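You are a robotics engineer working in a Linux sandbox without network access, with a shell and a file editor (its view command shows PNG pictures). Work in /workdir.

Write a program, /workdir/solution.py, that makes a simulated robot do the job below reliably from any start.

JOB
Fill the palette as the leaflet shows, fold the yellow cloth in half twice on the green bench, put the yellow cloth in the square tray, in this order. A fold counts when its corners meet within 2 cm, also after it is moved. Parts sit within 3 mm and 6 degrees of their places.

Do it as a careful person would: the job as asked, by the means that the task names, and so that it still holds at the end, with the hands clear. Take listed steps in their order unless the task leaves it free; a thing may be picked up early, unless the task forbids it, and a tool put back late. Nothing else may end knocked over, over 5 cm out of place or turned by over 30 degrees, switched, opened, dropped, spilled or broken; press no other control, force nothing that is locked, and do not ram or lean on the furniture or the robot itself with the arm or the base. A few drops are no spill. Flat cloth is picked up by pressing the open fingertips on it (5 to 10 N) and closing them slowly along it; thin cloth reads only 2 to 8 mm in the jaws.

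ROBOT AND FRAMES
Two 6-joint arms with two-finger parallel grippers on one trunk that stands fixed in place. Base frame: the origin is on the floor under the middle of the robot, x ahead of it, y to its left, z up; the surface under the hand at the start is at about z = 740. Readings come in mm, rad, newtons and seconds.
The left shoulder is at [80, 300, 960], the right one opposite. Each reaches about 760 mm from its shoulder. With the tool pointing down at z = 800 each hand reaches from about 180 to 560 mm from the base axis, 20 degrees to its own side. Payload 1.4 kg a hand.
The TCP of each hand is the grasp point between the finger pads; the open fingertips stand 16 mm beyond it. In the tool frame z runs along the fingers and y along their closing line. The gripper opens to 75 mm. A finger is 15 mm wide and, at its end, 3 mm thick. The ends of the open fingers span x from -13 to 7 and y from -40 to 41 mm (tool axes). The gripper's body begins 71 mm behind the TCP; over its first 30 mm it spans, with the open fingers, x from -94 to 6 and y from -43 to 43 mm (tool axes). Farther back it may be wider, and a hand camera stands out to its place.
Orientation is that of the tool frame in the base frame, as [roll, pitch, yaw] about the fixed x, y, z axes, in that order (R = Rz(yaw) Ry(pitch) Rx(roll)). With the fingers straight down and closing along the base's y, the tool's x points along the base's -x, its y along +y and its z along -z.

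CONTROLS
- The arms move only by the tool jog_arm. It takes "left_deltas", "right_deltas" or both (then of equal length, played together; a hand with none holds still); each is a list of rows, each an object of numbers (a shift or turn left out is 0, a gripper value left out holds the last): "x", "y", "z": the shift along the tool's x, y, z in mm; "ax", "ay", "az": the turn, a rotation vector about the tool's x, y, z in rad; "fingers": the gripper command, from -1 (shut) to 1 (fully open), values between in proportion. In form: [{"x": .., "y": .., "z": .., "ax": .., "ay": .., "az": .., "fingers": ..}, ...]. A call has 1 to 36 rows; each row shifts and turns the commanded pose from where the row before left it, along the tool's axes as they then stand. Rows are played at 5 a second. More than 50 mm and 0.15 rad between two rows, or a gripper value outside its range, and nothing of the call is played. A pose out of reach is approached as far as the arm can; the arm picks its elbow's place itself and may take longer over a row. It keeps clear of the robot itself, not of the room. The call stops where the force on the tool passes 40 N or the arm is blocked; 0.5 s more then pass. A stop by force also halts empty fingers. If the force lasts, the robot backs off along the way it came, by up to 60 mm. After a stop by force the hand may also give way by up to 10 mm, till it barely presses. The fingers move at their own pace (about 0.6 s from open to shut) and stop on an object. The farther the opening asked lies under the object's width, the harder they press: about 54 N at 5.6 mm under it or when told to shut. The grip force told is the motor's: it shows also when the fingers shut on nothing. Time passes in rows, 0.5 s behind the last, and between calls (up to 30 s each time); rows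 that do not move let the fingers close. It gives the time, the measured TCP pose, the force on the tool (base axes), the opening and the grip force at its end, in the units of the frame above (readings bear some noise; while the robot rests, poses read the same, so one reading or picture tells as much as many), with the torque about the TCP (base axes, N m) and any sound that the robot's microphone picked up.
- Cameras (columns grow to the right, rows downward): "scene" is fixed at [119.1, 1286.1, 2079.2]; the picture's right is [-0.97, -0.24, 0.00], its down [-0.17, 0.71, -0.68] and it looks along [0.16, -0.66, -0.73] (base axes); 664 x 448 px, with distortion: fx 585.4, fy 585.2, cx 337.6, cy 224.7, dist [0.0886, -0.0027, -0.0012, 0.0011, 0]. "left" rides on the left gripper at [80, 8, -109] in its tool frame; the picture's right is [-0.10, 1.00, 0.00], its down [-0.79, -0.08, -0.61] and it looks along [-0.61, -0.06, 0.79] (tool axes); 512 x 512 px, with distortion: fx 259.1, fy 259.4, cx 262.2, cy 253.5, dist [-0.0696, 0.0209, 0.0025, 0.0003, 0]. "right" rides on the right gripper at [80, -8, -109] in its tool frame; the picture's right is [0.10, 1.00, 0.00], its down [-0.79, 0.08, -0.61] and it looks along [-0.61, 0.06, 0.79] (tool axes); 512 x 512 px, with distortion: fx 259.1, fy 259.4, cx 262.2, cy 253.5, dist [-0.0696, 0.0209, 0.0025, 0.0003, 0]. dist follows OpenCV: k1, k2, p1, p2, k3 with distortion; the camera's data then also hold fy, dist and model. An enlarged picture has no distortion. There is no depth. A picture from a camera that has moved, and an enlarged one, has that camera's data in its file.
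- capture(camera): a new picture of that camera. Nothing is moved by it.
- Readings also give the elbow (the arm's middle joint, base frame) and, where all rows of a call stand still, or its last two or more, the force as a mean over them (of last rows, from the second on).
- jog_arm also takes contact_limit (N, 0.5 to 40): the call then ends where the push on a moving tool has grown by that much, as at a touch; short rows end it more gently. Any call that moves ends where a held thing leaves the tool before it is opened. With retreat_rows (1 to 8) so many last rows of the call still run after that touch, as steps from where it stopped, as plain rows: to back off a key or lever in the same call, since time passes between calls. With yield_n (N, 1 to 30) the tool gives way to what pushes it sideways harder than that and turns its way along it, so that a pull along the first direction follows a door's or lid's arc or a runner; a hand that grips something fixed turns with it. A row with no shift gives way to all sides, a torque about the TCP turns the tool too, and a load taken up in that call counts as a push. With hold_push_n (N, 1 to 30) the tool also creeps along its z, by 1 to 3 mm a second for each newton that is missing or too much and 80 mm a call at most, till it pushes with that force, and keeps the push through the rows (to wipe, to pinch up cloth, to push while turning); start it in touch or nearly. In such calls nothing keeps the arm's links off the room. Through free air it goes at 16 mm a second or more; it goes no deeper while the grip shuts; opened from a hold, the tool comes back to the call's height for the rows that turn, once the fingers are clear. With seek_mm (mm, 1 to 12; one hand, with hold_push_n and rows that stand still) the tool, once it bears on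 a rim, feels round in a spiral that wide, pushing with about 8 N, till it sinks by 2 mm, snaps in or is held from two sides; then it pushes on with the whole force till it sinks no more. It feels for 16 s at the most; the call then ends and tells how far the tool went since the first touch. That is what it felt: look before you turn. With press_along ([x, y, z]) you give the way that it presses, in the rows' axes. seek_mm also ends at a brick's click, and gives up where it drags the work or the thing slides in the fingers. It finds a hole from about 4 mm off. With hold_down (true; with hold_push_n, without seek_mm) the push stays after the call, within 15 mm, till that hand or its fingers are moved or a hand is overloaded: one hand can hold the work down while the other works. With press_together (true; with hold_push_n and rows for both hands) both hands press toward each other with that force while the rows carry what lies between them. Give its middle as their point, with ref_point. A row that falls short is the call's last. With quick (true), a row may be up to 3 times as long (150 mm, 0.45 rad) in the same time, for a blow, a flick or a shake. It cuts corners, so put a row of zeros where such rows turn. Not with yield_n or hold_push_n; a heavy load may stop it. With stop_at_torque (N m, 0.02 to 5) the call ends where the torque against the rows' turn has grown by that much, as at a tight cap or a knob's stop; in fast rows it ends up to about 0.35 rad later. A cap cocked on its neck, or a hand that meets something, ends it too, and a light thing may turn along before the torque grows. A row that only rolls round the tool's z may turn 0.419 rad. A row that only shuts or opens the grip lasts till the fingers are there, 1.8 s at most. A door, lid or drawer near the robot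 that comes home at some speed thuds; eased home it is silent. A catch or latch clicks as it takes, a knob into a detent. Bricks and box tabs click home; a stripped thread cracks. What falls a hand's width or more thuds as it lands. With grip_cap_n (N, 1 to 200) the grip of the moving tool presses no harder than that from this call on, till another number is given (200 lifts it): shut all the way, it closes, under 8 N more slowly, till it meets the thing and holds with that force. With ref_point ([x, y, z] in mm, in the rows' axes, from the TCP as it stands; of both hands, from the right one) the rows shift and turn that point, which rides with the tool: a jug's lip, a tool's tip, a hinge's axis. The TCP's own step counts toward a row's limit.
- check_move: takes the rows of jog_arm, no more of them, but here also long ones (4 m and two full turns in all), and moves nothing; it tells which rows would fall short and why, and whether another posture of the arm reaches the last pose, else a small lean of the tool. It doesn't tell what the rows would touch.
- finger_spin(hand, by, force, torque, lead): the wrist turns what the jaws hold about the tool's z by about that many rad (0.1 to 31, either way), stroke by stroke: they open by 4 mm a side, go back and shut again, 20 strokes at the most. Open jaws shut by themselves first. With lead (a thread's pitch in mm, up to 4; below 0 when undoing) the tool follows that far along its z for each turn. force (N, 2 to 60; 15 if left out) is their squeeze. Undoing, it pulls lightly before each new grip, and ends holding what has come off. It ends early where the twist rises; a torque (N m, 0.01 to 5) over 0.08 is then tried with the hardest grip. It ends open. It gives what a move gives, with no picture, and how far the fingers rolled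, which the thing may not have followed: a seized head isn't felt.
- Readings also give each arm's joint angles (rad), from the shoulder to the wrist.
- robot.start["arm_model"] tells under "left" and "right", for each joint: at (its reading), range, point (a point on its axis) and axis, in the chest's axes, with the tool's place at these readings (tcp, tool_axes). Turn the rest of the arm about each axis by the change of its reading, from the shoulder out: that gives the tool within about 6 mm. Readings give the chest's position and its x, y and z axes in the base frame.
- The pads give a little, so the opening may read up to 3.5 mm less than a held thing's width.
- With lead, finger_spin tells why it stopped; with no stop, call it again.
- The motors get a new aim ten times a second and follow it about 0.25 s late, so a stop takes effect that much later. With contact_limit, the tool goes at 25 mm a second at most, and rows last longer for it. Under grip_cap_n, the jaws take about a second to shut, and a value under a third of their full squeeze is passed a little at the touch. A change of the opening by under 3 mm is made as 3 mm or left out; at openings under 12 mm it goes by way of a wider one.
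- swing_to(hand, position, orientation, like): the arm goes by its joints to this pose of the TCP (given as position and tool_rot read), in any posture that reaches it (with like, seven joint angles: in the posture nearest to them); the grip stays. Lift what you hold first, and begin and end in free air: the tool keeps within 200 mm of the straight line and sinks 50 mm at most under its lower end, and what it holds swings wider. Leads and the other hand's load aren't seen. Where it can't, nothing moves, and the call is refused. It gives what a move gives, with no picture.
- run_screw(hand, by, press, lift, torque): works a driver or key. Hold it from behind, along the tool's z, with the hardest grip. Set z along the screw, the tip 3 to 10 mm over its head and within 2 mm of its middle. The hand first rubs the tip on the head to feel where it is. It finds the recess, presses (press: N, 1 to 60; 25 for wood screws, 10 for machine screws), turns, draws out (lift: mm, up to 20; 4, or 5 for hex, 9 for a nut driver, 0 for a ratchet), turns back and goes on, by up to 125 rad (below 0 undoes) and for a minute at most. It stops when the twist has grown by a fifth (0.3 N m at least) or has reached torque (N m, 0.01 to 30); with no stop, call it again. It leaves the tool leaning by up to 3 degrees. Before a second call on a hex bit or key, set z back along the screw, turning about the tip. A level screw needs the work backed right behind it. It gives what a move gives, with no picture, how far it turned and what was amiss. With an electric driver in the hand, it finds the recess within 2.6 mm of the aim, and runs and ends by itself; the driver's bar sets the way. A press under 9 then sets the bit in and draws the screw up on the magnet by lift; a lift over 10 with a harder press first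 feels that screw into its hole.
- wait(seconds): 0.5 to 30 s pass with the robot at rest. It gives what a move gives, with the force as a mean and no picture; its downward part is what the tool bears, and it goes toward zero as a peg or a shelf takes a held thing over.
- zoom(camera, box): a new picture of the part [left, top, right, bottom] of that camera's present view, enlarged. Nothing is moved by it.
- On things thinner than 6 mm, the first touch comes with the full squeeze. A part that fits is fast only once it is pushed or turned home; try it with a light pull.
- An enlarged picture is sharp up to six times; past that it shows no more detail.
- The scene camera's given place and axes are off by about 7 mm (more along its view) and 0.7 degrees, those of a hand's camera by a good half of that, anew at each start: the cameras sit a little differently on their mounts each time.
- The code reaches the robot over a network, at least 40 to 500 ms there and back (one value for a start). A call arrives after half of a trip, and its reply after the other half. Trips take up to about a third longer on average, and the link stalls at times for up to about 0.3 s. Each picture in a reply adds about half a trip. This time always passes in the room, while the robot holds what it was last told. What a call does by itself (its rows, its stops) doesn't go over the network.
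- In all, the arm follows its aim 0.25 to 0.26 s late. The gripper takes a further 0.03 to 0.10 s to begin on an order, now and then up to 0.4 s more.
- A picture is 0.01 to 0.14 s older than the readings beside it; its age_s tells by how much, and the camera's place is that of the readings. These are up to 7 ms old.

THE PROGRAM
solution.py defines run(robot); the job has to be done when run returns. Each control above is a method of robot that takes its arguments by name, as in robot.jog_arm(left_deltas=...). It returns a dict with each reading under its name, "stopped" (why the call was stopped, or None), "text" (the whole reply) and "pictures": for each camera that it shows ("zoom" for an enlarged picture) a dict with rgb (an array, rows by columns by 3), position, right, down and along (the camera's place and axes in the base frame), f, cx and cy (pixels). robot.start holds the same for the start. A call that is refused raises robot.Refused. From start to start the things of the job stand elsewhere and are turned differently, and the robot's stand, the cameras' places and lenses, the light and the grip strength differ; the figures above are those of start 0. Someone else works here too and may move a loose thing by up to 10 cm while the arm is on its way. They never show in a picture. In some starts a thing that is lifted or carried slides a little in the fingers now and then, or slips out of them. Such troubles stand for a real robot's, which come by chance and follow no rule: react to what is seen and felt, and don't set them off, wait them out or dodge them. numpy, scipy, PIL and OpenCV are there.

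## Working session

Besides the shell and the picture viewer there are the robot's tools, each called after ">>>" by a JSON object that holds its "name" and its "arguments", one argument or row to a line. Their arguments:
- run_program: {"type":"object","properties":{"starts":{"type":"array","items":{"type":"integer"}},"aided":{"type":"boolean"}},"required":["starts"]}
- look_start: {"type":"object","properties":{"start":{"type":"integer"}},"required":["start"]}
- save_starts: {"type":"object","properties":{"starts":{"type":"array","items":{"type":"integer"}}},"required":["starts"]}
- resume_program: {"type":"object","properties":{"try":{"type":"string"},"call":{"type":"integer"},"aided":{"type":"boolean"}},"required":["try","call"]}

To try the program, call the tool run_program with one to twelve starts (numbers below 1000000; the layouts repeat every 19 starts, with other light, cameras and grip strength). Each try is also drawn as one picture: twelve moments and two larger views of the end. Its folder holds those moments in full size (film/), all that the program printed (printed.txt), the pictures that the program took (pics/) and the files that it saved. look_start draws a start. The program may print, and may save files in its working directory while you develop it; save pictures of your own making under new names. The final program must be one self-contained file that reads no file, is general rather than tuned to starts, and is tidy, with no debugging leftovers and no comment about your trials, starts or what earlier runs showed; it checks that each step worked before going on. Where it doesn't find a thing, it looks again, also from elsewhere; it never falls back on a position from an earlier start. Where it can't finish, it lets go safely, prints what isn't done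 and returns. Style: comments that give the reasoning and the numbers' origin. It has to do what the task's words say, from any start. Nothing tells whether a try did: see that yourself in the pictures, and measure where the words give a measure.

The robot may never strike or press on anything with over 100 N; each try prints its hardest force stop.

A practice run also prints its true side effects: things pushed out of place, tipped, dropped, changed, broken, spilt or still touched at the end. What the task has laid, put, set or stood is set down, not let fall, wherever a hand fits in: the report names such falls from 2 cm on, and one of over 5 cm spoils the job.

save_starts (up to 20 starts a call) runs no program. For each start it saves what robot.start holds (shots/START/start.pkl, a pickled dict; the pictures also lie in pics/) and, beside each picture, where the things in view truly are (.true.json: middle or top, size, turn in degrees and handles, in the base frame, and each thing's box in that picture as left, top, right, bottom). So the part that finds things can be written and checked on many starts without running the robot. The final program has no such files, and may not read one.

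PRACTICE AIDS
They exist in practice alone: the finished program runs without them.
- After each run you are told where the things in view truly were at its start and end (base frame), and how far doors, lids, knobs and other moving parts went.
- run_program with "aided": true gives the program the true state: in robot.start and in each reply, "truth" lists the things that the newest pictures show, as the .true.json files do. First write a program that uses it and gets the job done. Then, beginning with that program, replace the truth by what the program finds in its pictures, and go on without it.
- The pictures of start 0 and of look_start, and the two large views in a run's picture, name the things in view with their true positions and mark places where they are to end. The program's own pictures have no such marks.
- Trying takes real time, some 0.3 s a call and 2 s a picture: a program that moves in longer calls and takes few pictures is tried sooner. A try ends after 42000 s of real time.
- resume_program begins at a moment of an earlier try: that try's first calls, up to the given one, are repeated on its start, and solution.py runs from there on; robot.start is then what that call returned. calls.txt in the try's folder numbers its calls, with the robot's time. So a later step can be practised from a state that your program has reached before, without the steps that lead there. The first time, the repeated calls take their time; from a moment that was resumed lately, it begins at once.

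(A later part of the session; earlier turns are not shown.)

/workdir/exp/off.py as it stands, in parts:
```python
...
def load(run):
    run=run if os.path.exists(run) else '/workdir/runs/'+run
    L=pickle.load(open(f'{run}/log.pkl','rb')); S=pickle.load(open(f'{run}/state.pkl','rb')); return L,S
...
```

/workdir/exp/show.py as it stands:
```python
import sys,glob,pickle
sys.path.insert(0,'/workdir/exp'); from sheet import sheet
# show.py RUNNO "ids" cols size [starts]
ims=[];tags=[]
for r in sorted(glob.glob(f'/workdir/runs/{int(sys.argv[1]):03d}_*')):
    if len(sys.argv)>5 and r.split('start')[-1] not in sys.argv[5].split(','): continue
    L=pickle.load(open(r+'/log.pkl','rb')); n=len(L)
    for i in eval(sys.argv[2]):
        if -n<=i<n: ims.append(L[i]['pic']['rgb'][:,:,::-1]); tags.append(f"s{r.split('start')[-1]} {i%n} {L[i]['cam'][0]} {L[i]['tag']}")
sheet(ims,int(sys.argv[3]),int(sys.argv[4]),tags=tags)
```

View /workdir/v/a.png

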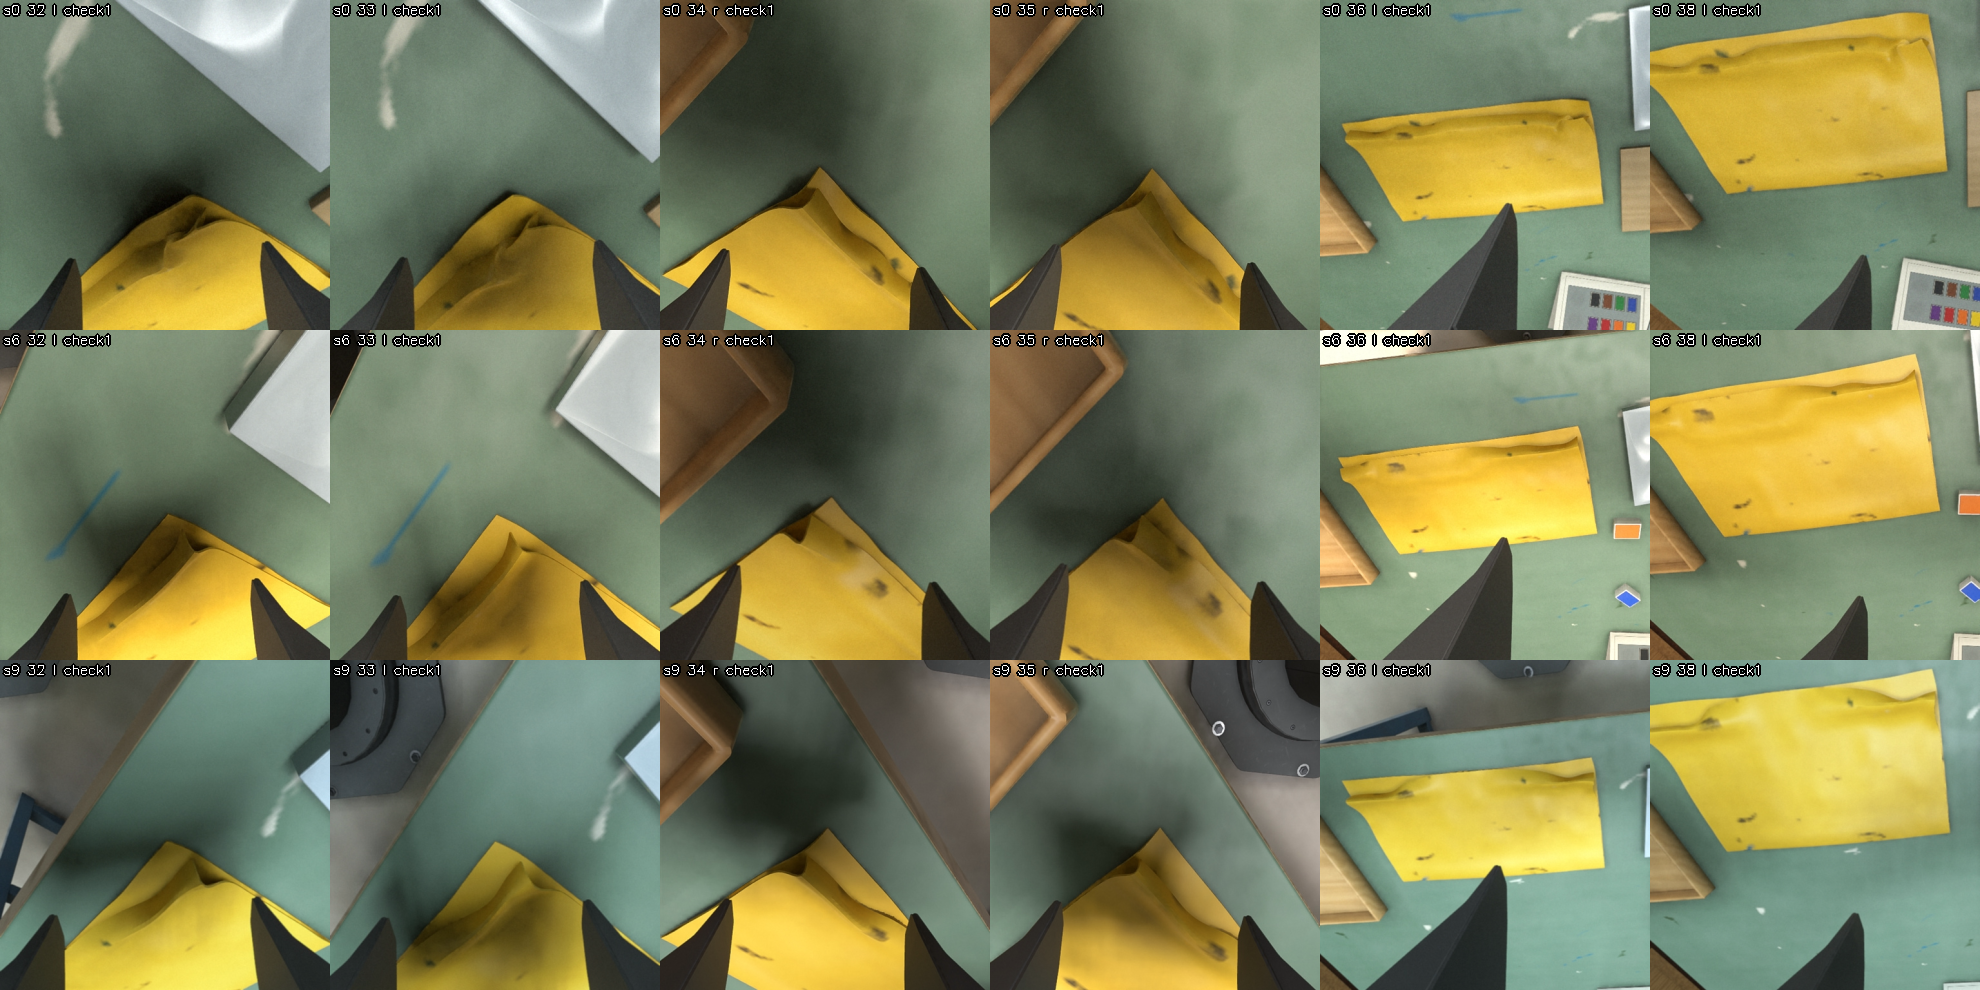

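```bash
cd /workdir; sed -n 1,60p runs/044_start6/notes.txt | cut -c1-200; sed -n 128,162p runs/044_start6/trace.txt | cut -c1-110; cat exp/t6.py; cat exp/fake.py
```

```text
room [439.  30. 740.] tray [ 337. -138.  745.] -0.05 goal [ 371. -309.  745.] true [339.0, -134.0, 755.0] end -399
room [439.  30. 740.] tray [ 367. -312.  745.] 0.0 goal [ 371. -312.  745.] true [370.0, -311.0, 755.0] end -396
cleared 0
SEEN [[336, 107, 741], [390, 15, 741], [444, -7, 741], [530, 174, 741]] d [ 58 107 157 200 205 212] 0.25 796.0
  area 0.27 True [158.4 257.8 158.4 257.8] call 49 log 16 t 59.4
     [536.6 176. ] h -8 doubt 0.6 true 7
     [372.  -24.7] h 1 doubt 1.1 true 44
     [447.7  -7.3] h -5 doubt 0.7 true 4
     [350.3 138.8] h 1 doubt 1.3 true 35
     [428.    0.1] h -1 doubt 2.0 true 17
     [535.1 119.7] h 45 doubt 5.8 true 55
     [557.8 156.1] h -0 doubt 3.2 true 33
     [328.1 112.1] h 9 doubt 6.7 true 9
     [393.2 142.1] h -0 doubt 8.1 true 67
TAKE [('left', True, 1.5, 3, 7), ('right', False, 1.3, 2, 10)]
  sight right False [435.1  -2.9 740. ] [-4.7 -2.4  0. ] true [ 8.9 -4.1  1. ] log 16
  pinch right slid [ 4.8  4.9 -1.7] w 1.8 1.8 lean 0.63 yaw 74 held [10.4 -2.8  8.7]
  sight left True [536.6 176.  740. ] [-6.8 -2.3  0. ] true [-6.6 -1.   1. ] log 17
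  pinch left slid [ 0.8 -1.9  2.7] w 1.8 1.8 lean 0.14 yaw -64 held [23.1  4.1 -7.4]
  hang [[306, 170, 758], [372, -110, 782], [335, -115, 1057], [327, 179, 1069]] d [278 289 294 312 410 414] 0.1 1072.0
  half 133 154 [19, 27]
  laid [[286, 189, 741], [306, -120, 741], [566, -114, 781], [562, 177, 794]] d [263 281 291 310 396 414] 0.84 797.0
SEEN [[286, 189, 741], [306, -120, 741], [604, -103, 749], [599, 186, 741]] d [289 299 310 313 424 432] 0.93 765.0
  area 0.96 True [310.4 325.1 310.4 325.1] call 90 log 22 t 123.1
     [289.3 190.4] h 0 doubt 0.7 true 4
     [600.5 189.2] h 3 doubt 1.3 true 4
     [ 306.3 -120.2] h 0 doubt 0.3 true 0
     [592.3 177. ] h 0 doubt 1.0 true 11
     [ 597.6 -102.3] h 10 doubt 1.8 true 6
     [604.9 -73.2] h 15 doubt 2.5 true 30
     [ 615.8 -107.8] h 0 doubt 4.7 true 13
TAKE [('left', True, 1.0, 0, 4), ('right', True, 1.0, 1, 1)]
  sight left True [289.3 190.4 740. ] [-3.  -2.2  0. ] true [-3.3 -1.4  1. ] log 22
  pinch left slid [10.2  0.   2.4] w 2.2 2.2 lean 0.0 yaw -87 held [25.3 -4.2 17.1]
  sight right True [ 306.3 -120.2  740. ] [-0.8  5.   0. ] true [-1.3  1.2  1. ] log 23
  pinch right slid [ 4.6  0.4 -0.4] w 2.2 2.2 lean 0.07 yaw 93 held [21.6 -0.5  2.7]
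  hang [[280, 183, 1049], [276, -116, 1063], [292, -145, 782], [295, 160, 767]] d [283 283 299 305 405 423] 0.09 1070.0
  half 132 132 [26, 25]
  back L1 [273, 163, 741] 2-1 [155, 21, 103] | L4 [289, -146, 741] 3-4 [145, 27, 122] d [187, 191] top 870.0 log 24
   sight left tip [272.3 162.9 741.5] edges [array([273.1, 123.5, 741.5]), array([313.4, 168.9, 741.5])] true [273. 163. 741.] log 24
   sight right tip [ 290.8 -144.8  741.5] edges [array([ 287.5, -104.2,  741.5]), array([ 330.4, -144.1,  741.5])] true [ 289. -146.  741.] log 25
  near L1 [274, 163, 741] 2-1 [74, 7, 69] | L4 [286, -147, 741] 3-4 [74, 15, 83] d [101, 112] top 833.0 log 26
   sight left tip [273.1 161.9 741.5] edges [array([273.8, 121.9, 741.5]), array([313.1, 167.4, 741.5])] true [274. 163. 741.] log 26
   sight right tip [ 287.6 -144.5  741.5] edges [array([ 285.8, -105.3,  741.5]), array([ 331.3, -144.8,  741.5])] true [ 286. -147.  741.] log 27
  over L1 [275, 162, 741] 2-1 [33, 3, 11] | L4 [285, -148, 741] 3-4 [33, 8, 26] d [35, 43] top 774.0 log 28
   tips [array([311.2, 141.2, 757.4]), array([ 317.1, -121. ,  754.7])] corners [array([271.8, 165.5, 740. ]), array([ 287.7, -146.8,  740. ])] floor [742, 740]
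  open L1 [275, 161, 741] 2-1 [11, -2, 2] | L4 [285, -149, 741] 3-4 [12, -1, 6] d [11, 13] top 759.0 log 30
DROPPED L1 [275, 161, 741] 2-1 [11, -2, 2] | L4 [285, -149, 741] 3-4 [12, -1, 6] d [11, 13] top 759.0 log 32
SEEN L1 [275, 161, 741] 2-1 [11, -2, 2] | L4 [285, -149, 741] 3-4 [12, -1, 6] d [11, 13] top 759.0 log 40
  area 0.52 True [322.4 159.6 322.4 159.6] call 161 log 40 t 216.3
     [ 444.  -146.4] h 1 doubt 0.1 true 147
     [432.7 175.6] h -5 doubt 0.2 true 148
     [276.8 163.1] h -9 doubt 0.9 true 3
     [ 286.9 -146.2] h -1 doubt 2.6 true 3
     [293.  162.1] h 8 doubt 4.2 true 8
     [ 317.1 -161.9] h -0 doubt 4.0 true 23
     [ 444.8 -106.4] h -1 doubt 20.3 true 154
FOLD1 L1 [275, 161, 741] 2-1 [11, -2, 2] | L4 [285, -149, 741] 3-4 [12, -1, 6] d [11, 13] top 759.0 log 40
  rim left [ 421.8 -150.1  740. ] [-2.3  1.3  6. ] log 40
  PLOUGH 34 slid [ 9.9 -4.9  3.8] w 1.8 lean 0.65 0.03 [[4, -12, 2], [8, -16, -1], [9, -15, 0], [7, -11, 0]]
169 fold2 228.0 [414.1, -144.3, 772.3] [334.2, -295.3, 870.7] 33.9 40.0 -0.3 0.0 [[286.0, 159.0, 743.0], [297.
170 fold2 228.9 [411.5, -141.8, 763.6] [334.2, -295.3, 870.7] 33.9 40.0 1.5 0.0 [[286.0, 159.0, 743.0], [297.0
171 fold2 230.0 [411.9, -142.6, 762.9] [334.2, -295.3, 870.7] 33.9 40.0 1.1 0.7 [[286.0, 159.0, 743.0], [297.0
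172 fold2 232.1 [412.9, -142.2, 762.2] [334.1, -295.3, 870.6] 33.8 40.0 6.2 0.4 [[286.0, 159.0, 743.0], [297.0
173 fold2 235.1 [422.0, -147.9, 761.7] [334.1, -295.3, 870.6] 1.8 40.0 9.3 -0.6 [[290.0, 147.0, 745.0], [305.0
174 fold2 236.2 [422.3, -143.8, 763.3] [334.1, -295.3, 870.6] 1.8 40.0 4.3 0.3 [[290.0, 147.0, 745.0], [305.0,
175 fold2 240.0 [414.1, -109.2, 786.0] [334.0, -295.3, 870.6] 1.8 40.0 0.4 0.9 [[290.0, 147.0, 745.0], [319.0,
176 fold2 240.9 [424.4, -120.8, 810.8] [334.0, -295.3, 870.6] 1.8 40.0 -1.6 0.6 [[290.0, 147.0, 745.0], [312.0
177 fold2 242.8 [424.8, -120.3, 810.4] [336.0, -182.4, 840.4] 1.8 40.0 0.4 0.0 [[290.0, 147.0, 745.0], [352.0,
178 fold2 244.2 [424.9, -120.3, 810.4] [336.0, -182.5, 840.2] 1.8 40.0 -2.1 -0.5 [[290.0, 147.0, 745.0], [352.
180 fold2 245.6 [424.9, -120.4, 810.5] [336.4, -237.3, 815.4] 1.8 40.0 -0.1 1.4 [[290.0, 147.0, 745.0], [352.0
181 fold2 246.8 [424.9, -120.4, 810.5] [336.4, -237.2, 815.5] 1.8 40.0 -1.4 0.6 [[290.0, 147.0, 745.0], [352.0
183 fold2 249.0 [424.9, -120.3, 810.8] [362.7, -170.0, 805.6] 1.8 39.8 -0.6 3.4 [[290.0, 147.0, 745.0], [352.0
184 fold2 249.9 [424.8, -120.3, 810.8] [363.2, -169.6, 804.0] 1.8 39.7 -0.7 11.1 [[290.0, 147.0, 745.0], [352.
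185 fold2 250.9 [424.9, -120.3, 810.8] [363.4, -169.0, 803.3] 1.8 39.5 -1.6 15.3 [[290.0, 147.0, 745.0], [352.
186 fold2 254.2 [424.9, -120.4, 811.0] [364.6, -137.1, 784.3] 1.8 39.4 -0.9 10.9 [[290.0, 147.0, 745.0], [366.
187 fold2 255.4 [424.9, -120.4, 811.0] [364.5, -137.1, 784.3] 1.8 39.4 -0.9 11.0 [[290.0, 147.0, 745.0], [366.
189 fold2 258.1 [424.9, -120.5, 811.1] [306.4, -143.3, 780.4] 1.8 39.4 -0.6 8.6 [[290.0, 147.0, 745.0], [367.0
190 fold2 259.8 [424.9, -120.5, 811.2] [301.6, -149.3, 774.6] 1.8 23.7 -1.6 9.1 [[290.0, 147.0, 745.0], [367.0
191 fold2 261.7 [425.0, -120.5, 811.3] [309.0, -155.8, 770.7] 1.8 11.2 -0.6 7.6 [[290.0, 147.0, 745.0], [367.0
192 fold2 263.2 [425.0, -120.5, 811.3] [337.3, -164.6, 768.4] 1.8 0.0 0.0 3.9 [[290.0, 147.0, 745.0], [367.0, 
193 fold2 264.4 [425.0, -120.6, 811.5] [337.2, -164.5, 768.4] 1.8 0.0 0.2 4.1 [[290.0, 147.0, 745.0], [367.0, 
194 fold2 265.6 [425.0, -120.6, 811.5] [337.2, -164.5, 768.4] 1.8 0.0 -0.8 3.1 [[290.0, 147.0, 745.0], [367.0,
"kinematic dry run of a resumed experiment with hand-to-hand clearance: t6.py START"
import sys,os,re; sys.path.insert(0,'/workdir/exp'); from fake import *
src=open('/workdir/exp/t5.py').read(); exec(src[src.index('from scipy.spatial import cKD'):src.index('for arg in')])
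n=int(sys.argv[1]); os.makedirs(f'/tmp/f/099_start{n}',exist_ok=True); os.chdir(f'/tmp/f/099_start{n}'); os.system('rm -f *')
G={}; exec(compile(open('/workdir/solution.py').read(),'solution.py','exec'),G); globals().update({k:v for k,v in G.items() if k not in('G','n')})
fk=Fake(n,G); rig,pal=setup(fk); fk.rig=rig
BODY=np.vstack([surf(box((-94,10),(-43,43),(-68,-101))),surf(box((-95,10),(-52,52),(-101,-170))),surf(box((10,100),(-30,30),(-92,-135))),surf(box((-95,5),(-45,45),(-170,-280)))]); FP=np.vstack([surf(f) for f in FINGER])
worst={}
def watch():
    P=[apply(a.true_of(fk.T[a.name]),np.vstack([BODY]+[(FP+[0,fk.w[a.name]/2,0])*[1,s,1] for s in (-1,1)])) for a in rig.arms]
    w=norm(apply(fk.T['left'],-WRIST_TO_TCP)-apply(fk.T['right'],-WRIST_TO_TCP))
    d=cKDTree(P[0]).query(P[1],distance_upper_bound=99)[0].min() if w<400 else 99
    if d<int(os.environ.get('SHOW',0)):
        dd,ii=cKDTree(P[0]).query(P[1]); j=dd.argmin(); print('     ',rig.robot.calls,round(d),[(tips_of(a.true_of(fk.T[a.name])).round(),apply(inverse(a.true_of(fk.T[a.name])),p).round()) for a,p in zip(rig.arms,(P[0][ii[j]],P[1][j]))])
    for k,v in (('gap',d),('wrist',w),('x',min(p[p[:,2]<850,0].min(initial=999) for p in P))):
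        if v<worst.get(k,1e9): worst[k]=round(min(v,999))
fk.watch=watch; fk.shut=4
G['outermost']=lambda v,p,*a:p; G['scene_at']=lambda *a:None
rp=G['report']
def report2(tag):
    print('%-22s'%tag,worst,[tips_of(a.pose).round().tolist() for a in rig.arms],[round(a.slack(a.pose),2) for a in rig.arms]); worst.clear()
    if 'lift' in tag:
        C=own(); C[IDX[2:]]+=[10,0,1]; TRUTH['yellow cloth']['own_corners']=C.tolist()
    return rp(tag)
G['report']=report2
try: main(rig,pal)
except Exception as e: print(repr(e),[(x.name,x.lineno) for x in traceback.extract_tb(e.__traceback__)])
"kinematic stand-in for the robot, with a drawn flat cloth; catches crashes and reach problems offline"
import sys,os,pickle,numpy as np,cv2
from scipy.spatial.transform import Rotation
class Refused(Exception): pass
class Fake:
    Refused=Refused
    def __init__(s,n,G):
        s.G=G; s.start=pickle.load(open(f'/workdir/shots/{n}/start.pkl','rb')); s.t=0; s.T={}; s.w={}; s.mount={}; s.poly=None; s.shut=2.0; s.rig=None
        for a in ('left','right'):
            s.T[a]=G['pose'](s.start[a+'_position'],Rotation.from_euler('xyz',s.start[a+'_tool_rot']).as_matrix()); s.w[a]=75.
            s.mount[a]=G['inverse'](s.T[a])@G['camera_pose'](s.start['pictures'][a])
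    def reply(s):
        r=dict(time=s.t,stopped=None,text='',pictures={})
        for a in s.T:
            r[a+'_position']=s.T[a][:3,3].round(1).tolist(); r[a+'_tool_rot']=Rotation.from_matrix(s.T[a][:3,:3]).as_euler('xyz').tolist(); r[a+'_gripper_width']=s.w[a]; r[a+'_ft_force']=[0,0,0]
        return r
    def wait(s,seconds): s.t+=seconds; return s.reply()
    def jog_arm(s,left_deltas=None,right_deltas=None,**k):
        G=s.G
        if left_deltas and right_deltas: assert len(left_deltas)==len(right_deltas)
        for i in range(len(left_deltas or right_deltas)):
            if i and getattr(s,'watch',None): s.watch()
            for a,r in [(a,rows[i]) for a,rows in (('left',left_deltas),('right',right_deltas)) if rows]:
                p=[r.get(c,0) for c in 'xyz']; v=[r.get('a'+c,0) for c in 'xyz']; q=3 if k.get('quick') else 1; assert np.linalg.norm(p)<=50*q and np.linalg.norm(v)<=.15*q
                s.T[a]=s.T[a]@G['pose'](p,G['rot'](v))
                if 'fingers' in r: s.w[a]=max(s.shut,(r['fingers']+1)/2*75)
        s.t+=0.2*len(left_deltas or right_deltas)+.9; return s.reply()
    def capture(s,camera):
        G=s.G; p=dict(s.start['pictures'][camera]); 
        if camera!='scene':
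            C=s.T[camera]@s.mount[camera]; p.update(position=C[:3,3],right=C[:3,0],down=C[:3,1],along=C[:3,2])
            arm=getattr(s.rig,camera); img=np.zeros((512,512,3),'u1'); img[:]=np.array([130,150,125])/arm.white_balance
            if s.poly is not None:
                P=np.vstack([np.linspace(a,b,30) for a,b in zip(s.poly,np.roll(s.poly,-1,0))]); loc=G['apply'](G['inverse'](arm.true_of(s.T[camera])@arm.mount),P)
                cv2.fillPoly(img,[arm.lens.pixels(loc).clip(-3000,3000).round().astype('i4')],[int(x) for x in (np.array([220,180,40])/arm.white_balance).clip(0,255)])
            p['rgb']=img
        s.t+=.3; return dict(pictures={camera:p},stopped=None,text='')
    def zoom(s,camera,box):
        p=s.capture(camera)['pictures'][camera]; return dict(pictures={'zoom':p},stopped=None,text='')
```

```bash
cd /workdir; python3 - <<'E'
import pickle
for s in (6,9):
    L=pickle.load(open(f'runs/044_start{s}/log.pkl','rb')); print([(i,l['call']) for i,l in enumerate(L) if 22<=i<=33])
E
python3 exp/show.py 044 "[28,30,29,31]" 4 400 6,9,0; sed -n 125,142p runs/044_start6/calls.txt | cut -c1-150
```

```text
[(22, 94), (23, 103), (24, 120), (25, 121), (26, 125), (27, 126), (28, 131), (29, 132), (30, 135), (31, 136), (32, 141), (33, 144)]
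[(22, 107), (23, 115), (24, 131), (25, 132), (26, 136), (27, 137), (28, 141), (29, 142), (30, 145), (31, 146), (32, 152), (33, 155)]
125 180.5 s zoom
126 180.8 s zoom
127 182.9 s jog_arm
128 183.9 s jog_arm
129 185.1 s wait
130 186.3 s wait
131 186.6 s zoom
132 186.9 s zoom
133 188.4 s jog_arm
134 189.6 s wait
135 189.8 s zoom
136 190.2 s zoom
137 192.0 s jog_arm
138 192.9 s jog_arm
139 194.9 s jog_arm
140 196.1 s wait
141 196.3 s zoom
142 197.8 s jog_arm
```

View /workdir/v/a.png

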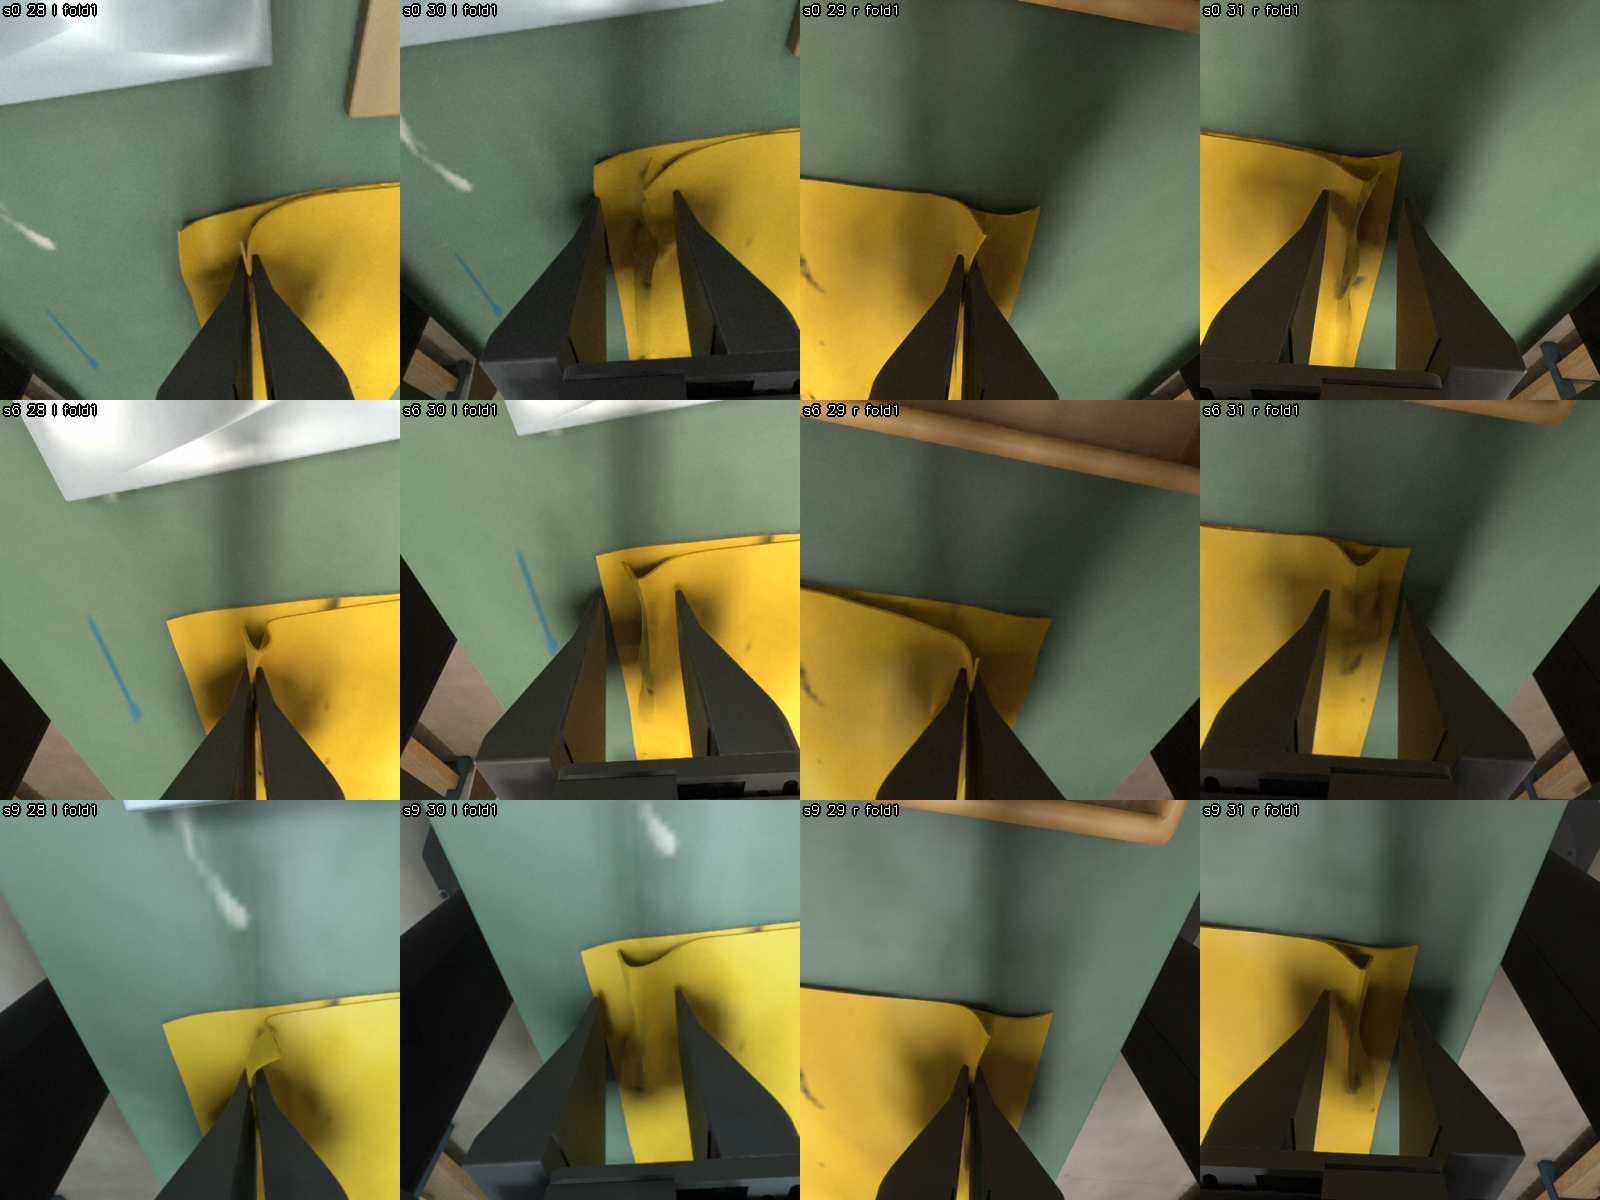

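```bash
cd /workdir; sed -n '/def sideways/,/def put_in_tray/p' src_036/70_fold.py; python3 - <<'E'
import pickle,numpy as np
L=pickle.load(open('/workdir/exp/lay.pkl','rb'))
for k in (L if isinstance(L,dict) else range(len(L))):
    t=L[k]; t={x['name']:x for x in t} if isinstance(t,list) else t
    b=t['green bench']; print(k,{a:b[a] for a in b if a in('top','centre','size')},t['china palette']['centre'][:2],t['square tray']['centre'][:2])
E
```

```text
    def sideways(self, arm, tips, way, pitch=0.0, lean=0.0):
        """A hand's pose with the jaws closing along `way`, and pitched toward it; more, or leant outward, where the reach needs it."""
        for more, out in EASINGS:
            T = pitched(on_tips(tips, hand_down(heading(way) - np.pi / 2, lean + out)), way, pitch + arm.side * more)
            if more >= 0 and self.bench.allows(arm, T, BENCH + 30, 0.05, 24):
                return T
        raise Disturbed("a point is out of reach")

    def ploughing(self, arm, rim, way, opening, lean, slant):
        """The level stance from which a hand ploughs a rim, leant outward as far as the whole stroke needs."""
        for out, turn in sorted(((out, turn) for out in np.arange(15) / 20 for turn in np.arange(7) * -0.15), key=lambda each: each[0] + 1.5 * abs(each[1] - slant)):
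            closing = level(heading(way) + turn)
            T = on_tips(rim + closing * (opening / 2 - BEYOND + 6 * turn), hand_down(heading(closing) - np.pi / 2, lean + out))
            # Under the push, the hand may give some millimetres toward the robot.
            stroke = [pitched(shifted(T, closing * go + [give, 0, up]), -closing, tilt)
                      for give in (-5, 1) for go, up, tilt in ((-3, -5, 0.05), (-3, 12, 0.05), (opening / 4, 0, 0.17))]
            if all(self.bench.allows(arm, each, BENCH + 25, 0.04, opening) for each in stroke):
                return T
        raise Disturbed("the cloth's rim is out of reach")

    def plough(self, arm, corner, along, way, opening, layers, least, lean=0.0, slant=0.0):
        """Takes all layers at the cloth's right edge, `along` it from a corner; `way` points into the cloth.

        Gives the place in the cloth that the inner finger took hold of, from that corner.
        """
        rig = self.rig
        for _ in range(3):
            T = self.ploughing(arm, corner + along, way, opening, lean, slant)
            rig.move(arm, above(arm, BENCH + 45, T), opening=opening)
            view = rig.look(arm, corner + along, 200); c0 = corner
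            if norm(along) > 0:
                corner = outermost(view, corner, -unit(way + unit(along)), 45)
            rim = None if corner is None else outermost(view, corner + along, -way, 40, 8)
            if rim is None:
                raise Disturbed("the cloth isn't where it was")
            corner = at_height(corner, BENCH)
            rim = corner + along + way * ((rim - corner - along) @ way)
            note('  rim', arm.name, 'corner', corner, corner - c0, 'rim', rim, 'log', len(LOG) - 1); before = own()
            T = self.ploughing(arm, rim, way, opening, lean, slant)
            DEV_PINCH2(rig, arm, T, opening, PRESS + 2, level(yaw_of(T) + np.pi / 2), LAYER * layers)
            note('  PLOUGH', opening, 'slid', tips_of(arm.pose) - tips_of(T), 'w', arm.width, 'lean', round(np.arccos(-T[2, 2]), 2), round(yaw_of(T), 2), (own() - before).astype(int).tolist(), 'held', apply(inverse(arm.pose), own()).astype(int).tolist())
            rig.play({arm: [above(arm, tips_of(arm.pose)[2] + 16, pitched(arm.pose, way, -0.1 * (arm is rig.right)))]}, step=10)
            if arm.width > least and DEV_BOTH(arm):
                return tips_of(T) + level(yaw_of(T) + np.pi / 2) * opening / 2 - corner
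            rig.play({arm: [shifted(arm.pose, -UP * 12)]}, step=10)
            self.let_go([arm])
            opening += 4
        raise Disturbed("the jaws don't catch the cloth")

    def fold_again(self):
        """Turns the right half of the doubled cloth over onto the left half, like a page."""
        rig, frame = self.rig, self.cloth.frame()
        left, right = rig.arms
        way = unit(frame[2] + frame[3] - frame[0] - frame[1])
        far = np.cross(way, UP)
        lower = self.cloth.corner_near(frame[3], 30)
        lower = frame[3] + UP * 6 if lower is None else lower.point + UP * np.clip(lower.height, 0, 20)
        waiting = self.sideways(right, frame[1] - way * 130 + UP * 110, way, 0, -0.3)
        rig.move_both({left: [above(left), self.sideways(left, frame[0] + way * 60 + far * 30 + UP * 110, way)],
                       right: [above(right), waiting]}, opening=40)
        starts = {}
        for arm in (left, right)[::DEV_ORDER]:
            if arm is left:
                bite = self.plough(left, frame[0], far * DEV_ALONG, way, DEV_BITE, 2, 1.5, 0, DEV_SLANT)
            else:
                self.plough(right, frame[1], -far * 22, way, 38, 2, 1.5, -0.3)
            starts[arm] = at_height(tips_of(arm.pose), BENCH)
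            # Pitched, the first hand makes room for the second one.
            pitch = 0.92 if arm is left else -0.3
            lifted = self.sideways(arm, starts[arm] + (way * 16 + UP * 30 if arm is left else UP * 26), way, pitch, 0 if arm is left else -0.3)
            rig.move(arm, lifted, step=15)
            report('  lifted')
        # The ploughs draw the strip along by as much as the hand came to meet it.
        lower = lower + way * ((starts[left] - lower) @ way + SIDE - bite @ way + 3)
        note('   pred', lower)

        def over(short, up):
            """The hands' poses `short` of where the cloth in their jaws would end on the lower corners."""
            poses = {}
            for arm, start in starts.items():
                flap = np.clip(SIDE - (lower - start) @ way, 20, 50)
                end = at_height(lower, BENCH) - way * flap + far * ((bite + start - starts[left]) @ far)
                share = 1 - short / (SIDE - 2 * FLAP)
                turns = (0.95, 0.0) if arm is left else (-0.4, 0.35 * share - 0.25)
                poses[arm] = self.sideways(arm, start + share * (end - start) + UP * up, way, *turns)
            return poses

        def go(*stations, step=22):
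            rig.move_both({arm: [over(*station)[arm] for station in stations] for arm in rig.arms}, step=step)
            if min(left.width, right.width) < 1:
                raise Disturbed("the cloth slipped out of a hand")

        # The fold rolls only one way, so the page stays some 12 mm slack till the lower corners have been seen.
        go((215, 62)); report('  up'); rig.look(left, starts[left] - bite, 220)
        go((170, 95), (120, 105), (75, 100), (48, 80), (36, 60))
        seen = outermost(rig.look(left, lower, 220), lower, unit(way - far), 50)
        report('  close'); note('   lower', lower, 'seen', seen, 'log', len(LOG) - 1)
        lower = lower if seen is None else seen
        note('   bite', bite, 'flap', [round(SIDE - (lower - start) @ way) for start in (starts[left], starts[right])])
        last = (DEV_SHORT, DEV_H2)
        go((DEV_SHORT + 10, 44), last, step=12)
        rig.settle(over(*last), 2.5, 1)
        report('  over'); note('   tips', [tips_of(arm.pose) for arm in rig.arms]); rig.look(left, lower, 200)
        # The left hand draws back along its fingers, which unrolls the loop that it held.
        rig.fingers([right], 24, 2)
        rig.move(right, shifted(right.pose, UP * 8 - right.pose[:3, 2] * 40), step=12)
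        rig.fingers([left], DEV_W2, 2); report('  open')
        rig.move(left, shifted(left.pose, way * 45 + UP * 10), step=10)
        report('  free')
        rig.move_both({arm: [above(arm, BENCH + 100, shifted(arm.pose, way * arm.side * 30))] for arm in starts})
        return lower

    def put_in_tray(self):
0 {'top': [550.0, 250.0, 740.0], 'size': [1380.0, 800.0]} [254.0, 324.0] [305.0, -291.0]
1 {'top': [600.0, 300.0, 740.0], 'size': [1380.0, 800.0]} [305.0, 370.0] [333.0, -149.0]
2 {'top': [600.0, 300.0, 740.0], 'size': [1380.0, 800.0]} [308.0, 375.0] [325.0, -214.0]
3 {'top': [600.0, 300.0, 740.0], 'size': [1380.0, 800.0]} [309.0, 356.0] [329.0, -214.0]
4 {'top': [550.0, 200.0, 740.0], 'size': [1380.0, 800.0]} [256.0, 243.0] [307.0, -304.0]
5 {'top': [550.0, 300.0, 740.0], 'size': [1380.0, 800.0]} [253.0, 338.0] [299.0, -238.0]
6 {'top': [600.0, 300.0, 740.0], 'size': [1380.0, 800.0]} [308.0, 319.0] [339.0, -134.0]
7 {'top': [550.0, 250.0, 740.0], 'size': [1380.0, 800.0]} [255.0, 320.0] [301.0, -227.0]
8 {'top': [550.0, 200.0, 740.0], 'size': [1380.0, 800.0]} [255.0, 270.0] [298.0, -308.0]
9 {'top': [650.0, 300.0, 740.0], 'size': [1380.0, 800.0]} [354.0, 339.0] [395.0, -236.0]
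10 {'top': [650.0, 250.0, 740.0], 'size': [1380.0, 800.0]} [360.0, 318.0] [422.0, -273.0]
11 {'top': [550.0, 250.0, 740.0], 'size': [1380.0, 800.0]} [255.0, 320.0] [295.0, -272.0]
12 {'top': [550.0, 200.0, 740.0], 'size': [1380.0, 800.0]} [255.0, 270.0] [292.0, -349.0]
13 {'top': [550.0, 350.0, 740.0], 'size': [1380.0, 800.0]} [255.0, 420.0] [283.0, -150.0]
14 {'top': [600.0, 350.0, 740.0], 'size': [1380.0, 800.0]} [305.0, 358.0] [352.0, -205.0]
15 {'top': [550.0, 300.0, 740.0], 'size': [1380.0, 800.0]} [254.0, 374.0] [303.0, -166.0]
16 {'top': [650.0, 250.0, 740.0], 'size': [1380.0, 800.0]} [355.0, 309.0] [412.0, -235.0]
17 {'top': [600.0, 300.0, 740.0], 'size': [1380.0, 800.0]} [309.0, 359.0] [351.0, -249.0]
18 {'top': [650.0, 250.0, 740.0], 'size': [1380.0, 800.0]} [355.0, 256.0] [397.0, -210.0]
```

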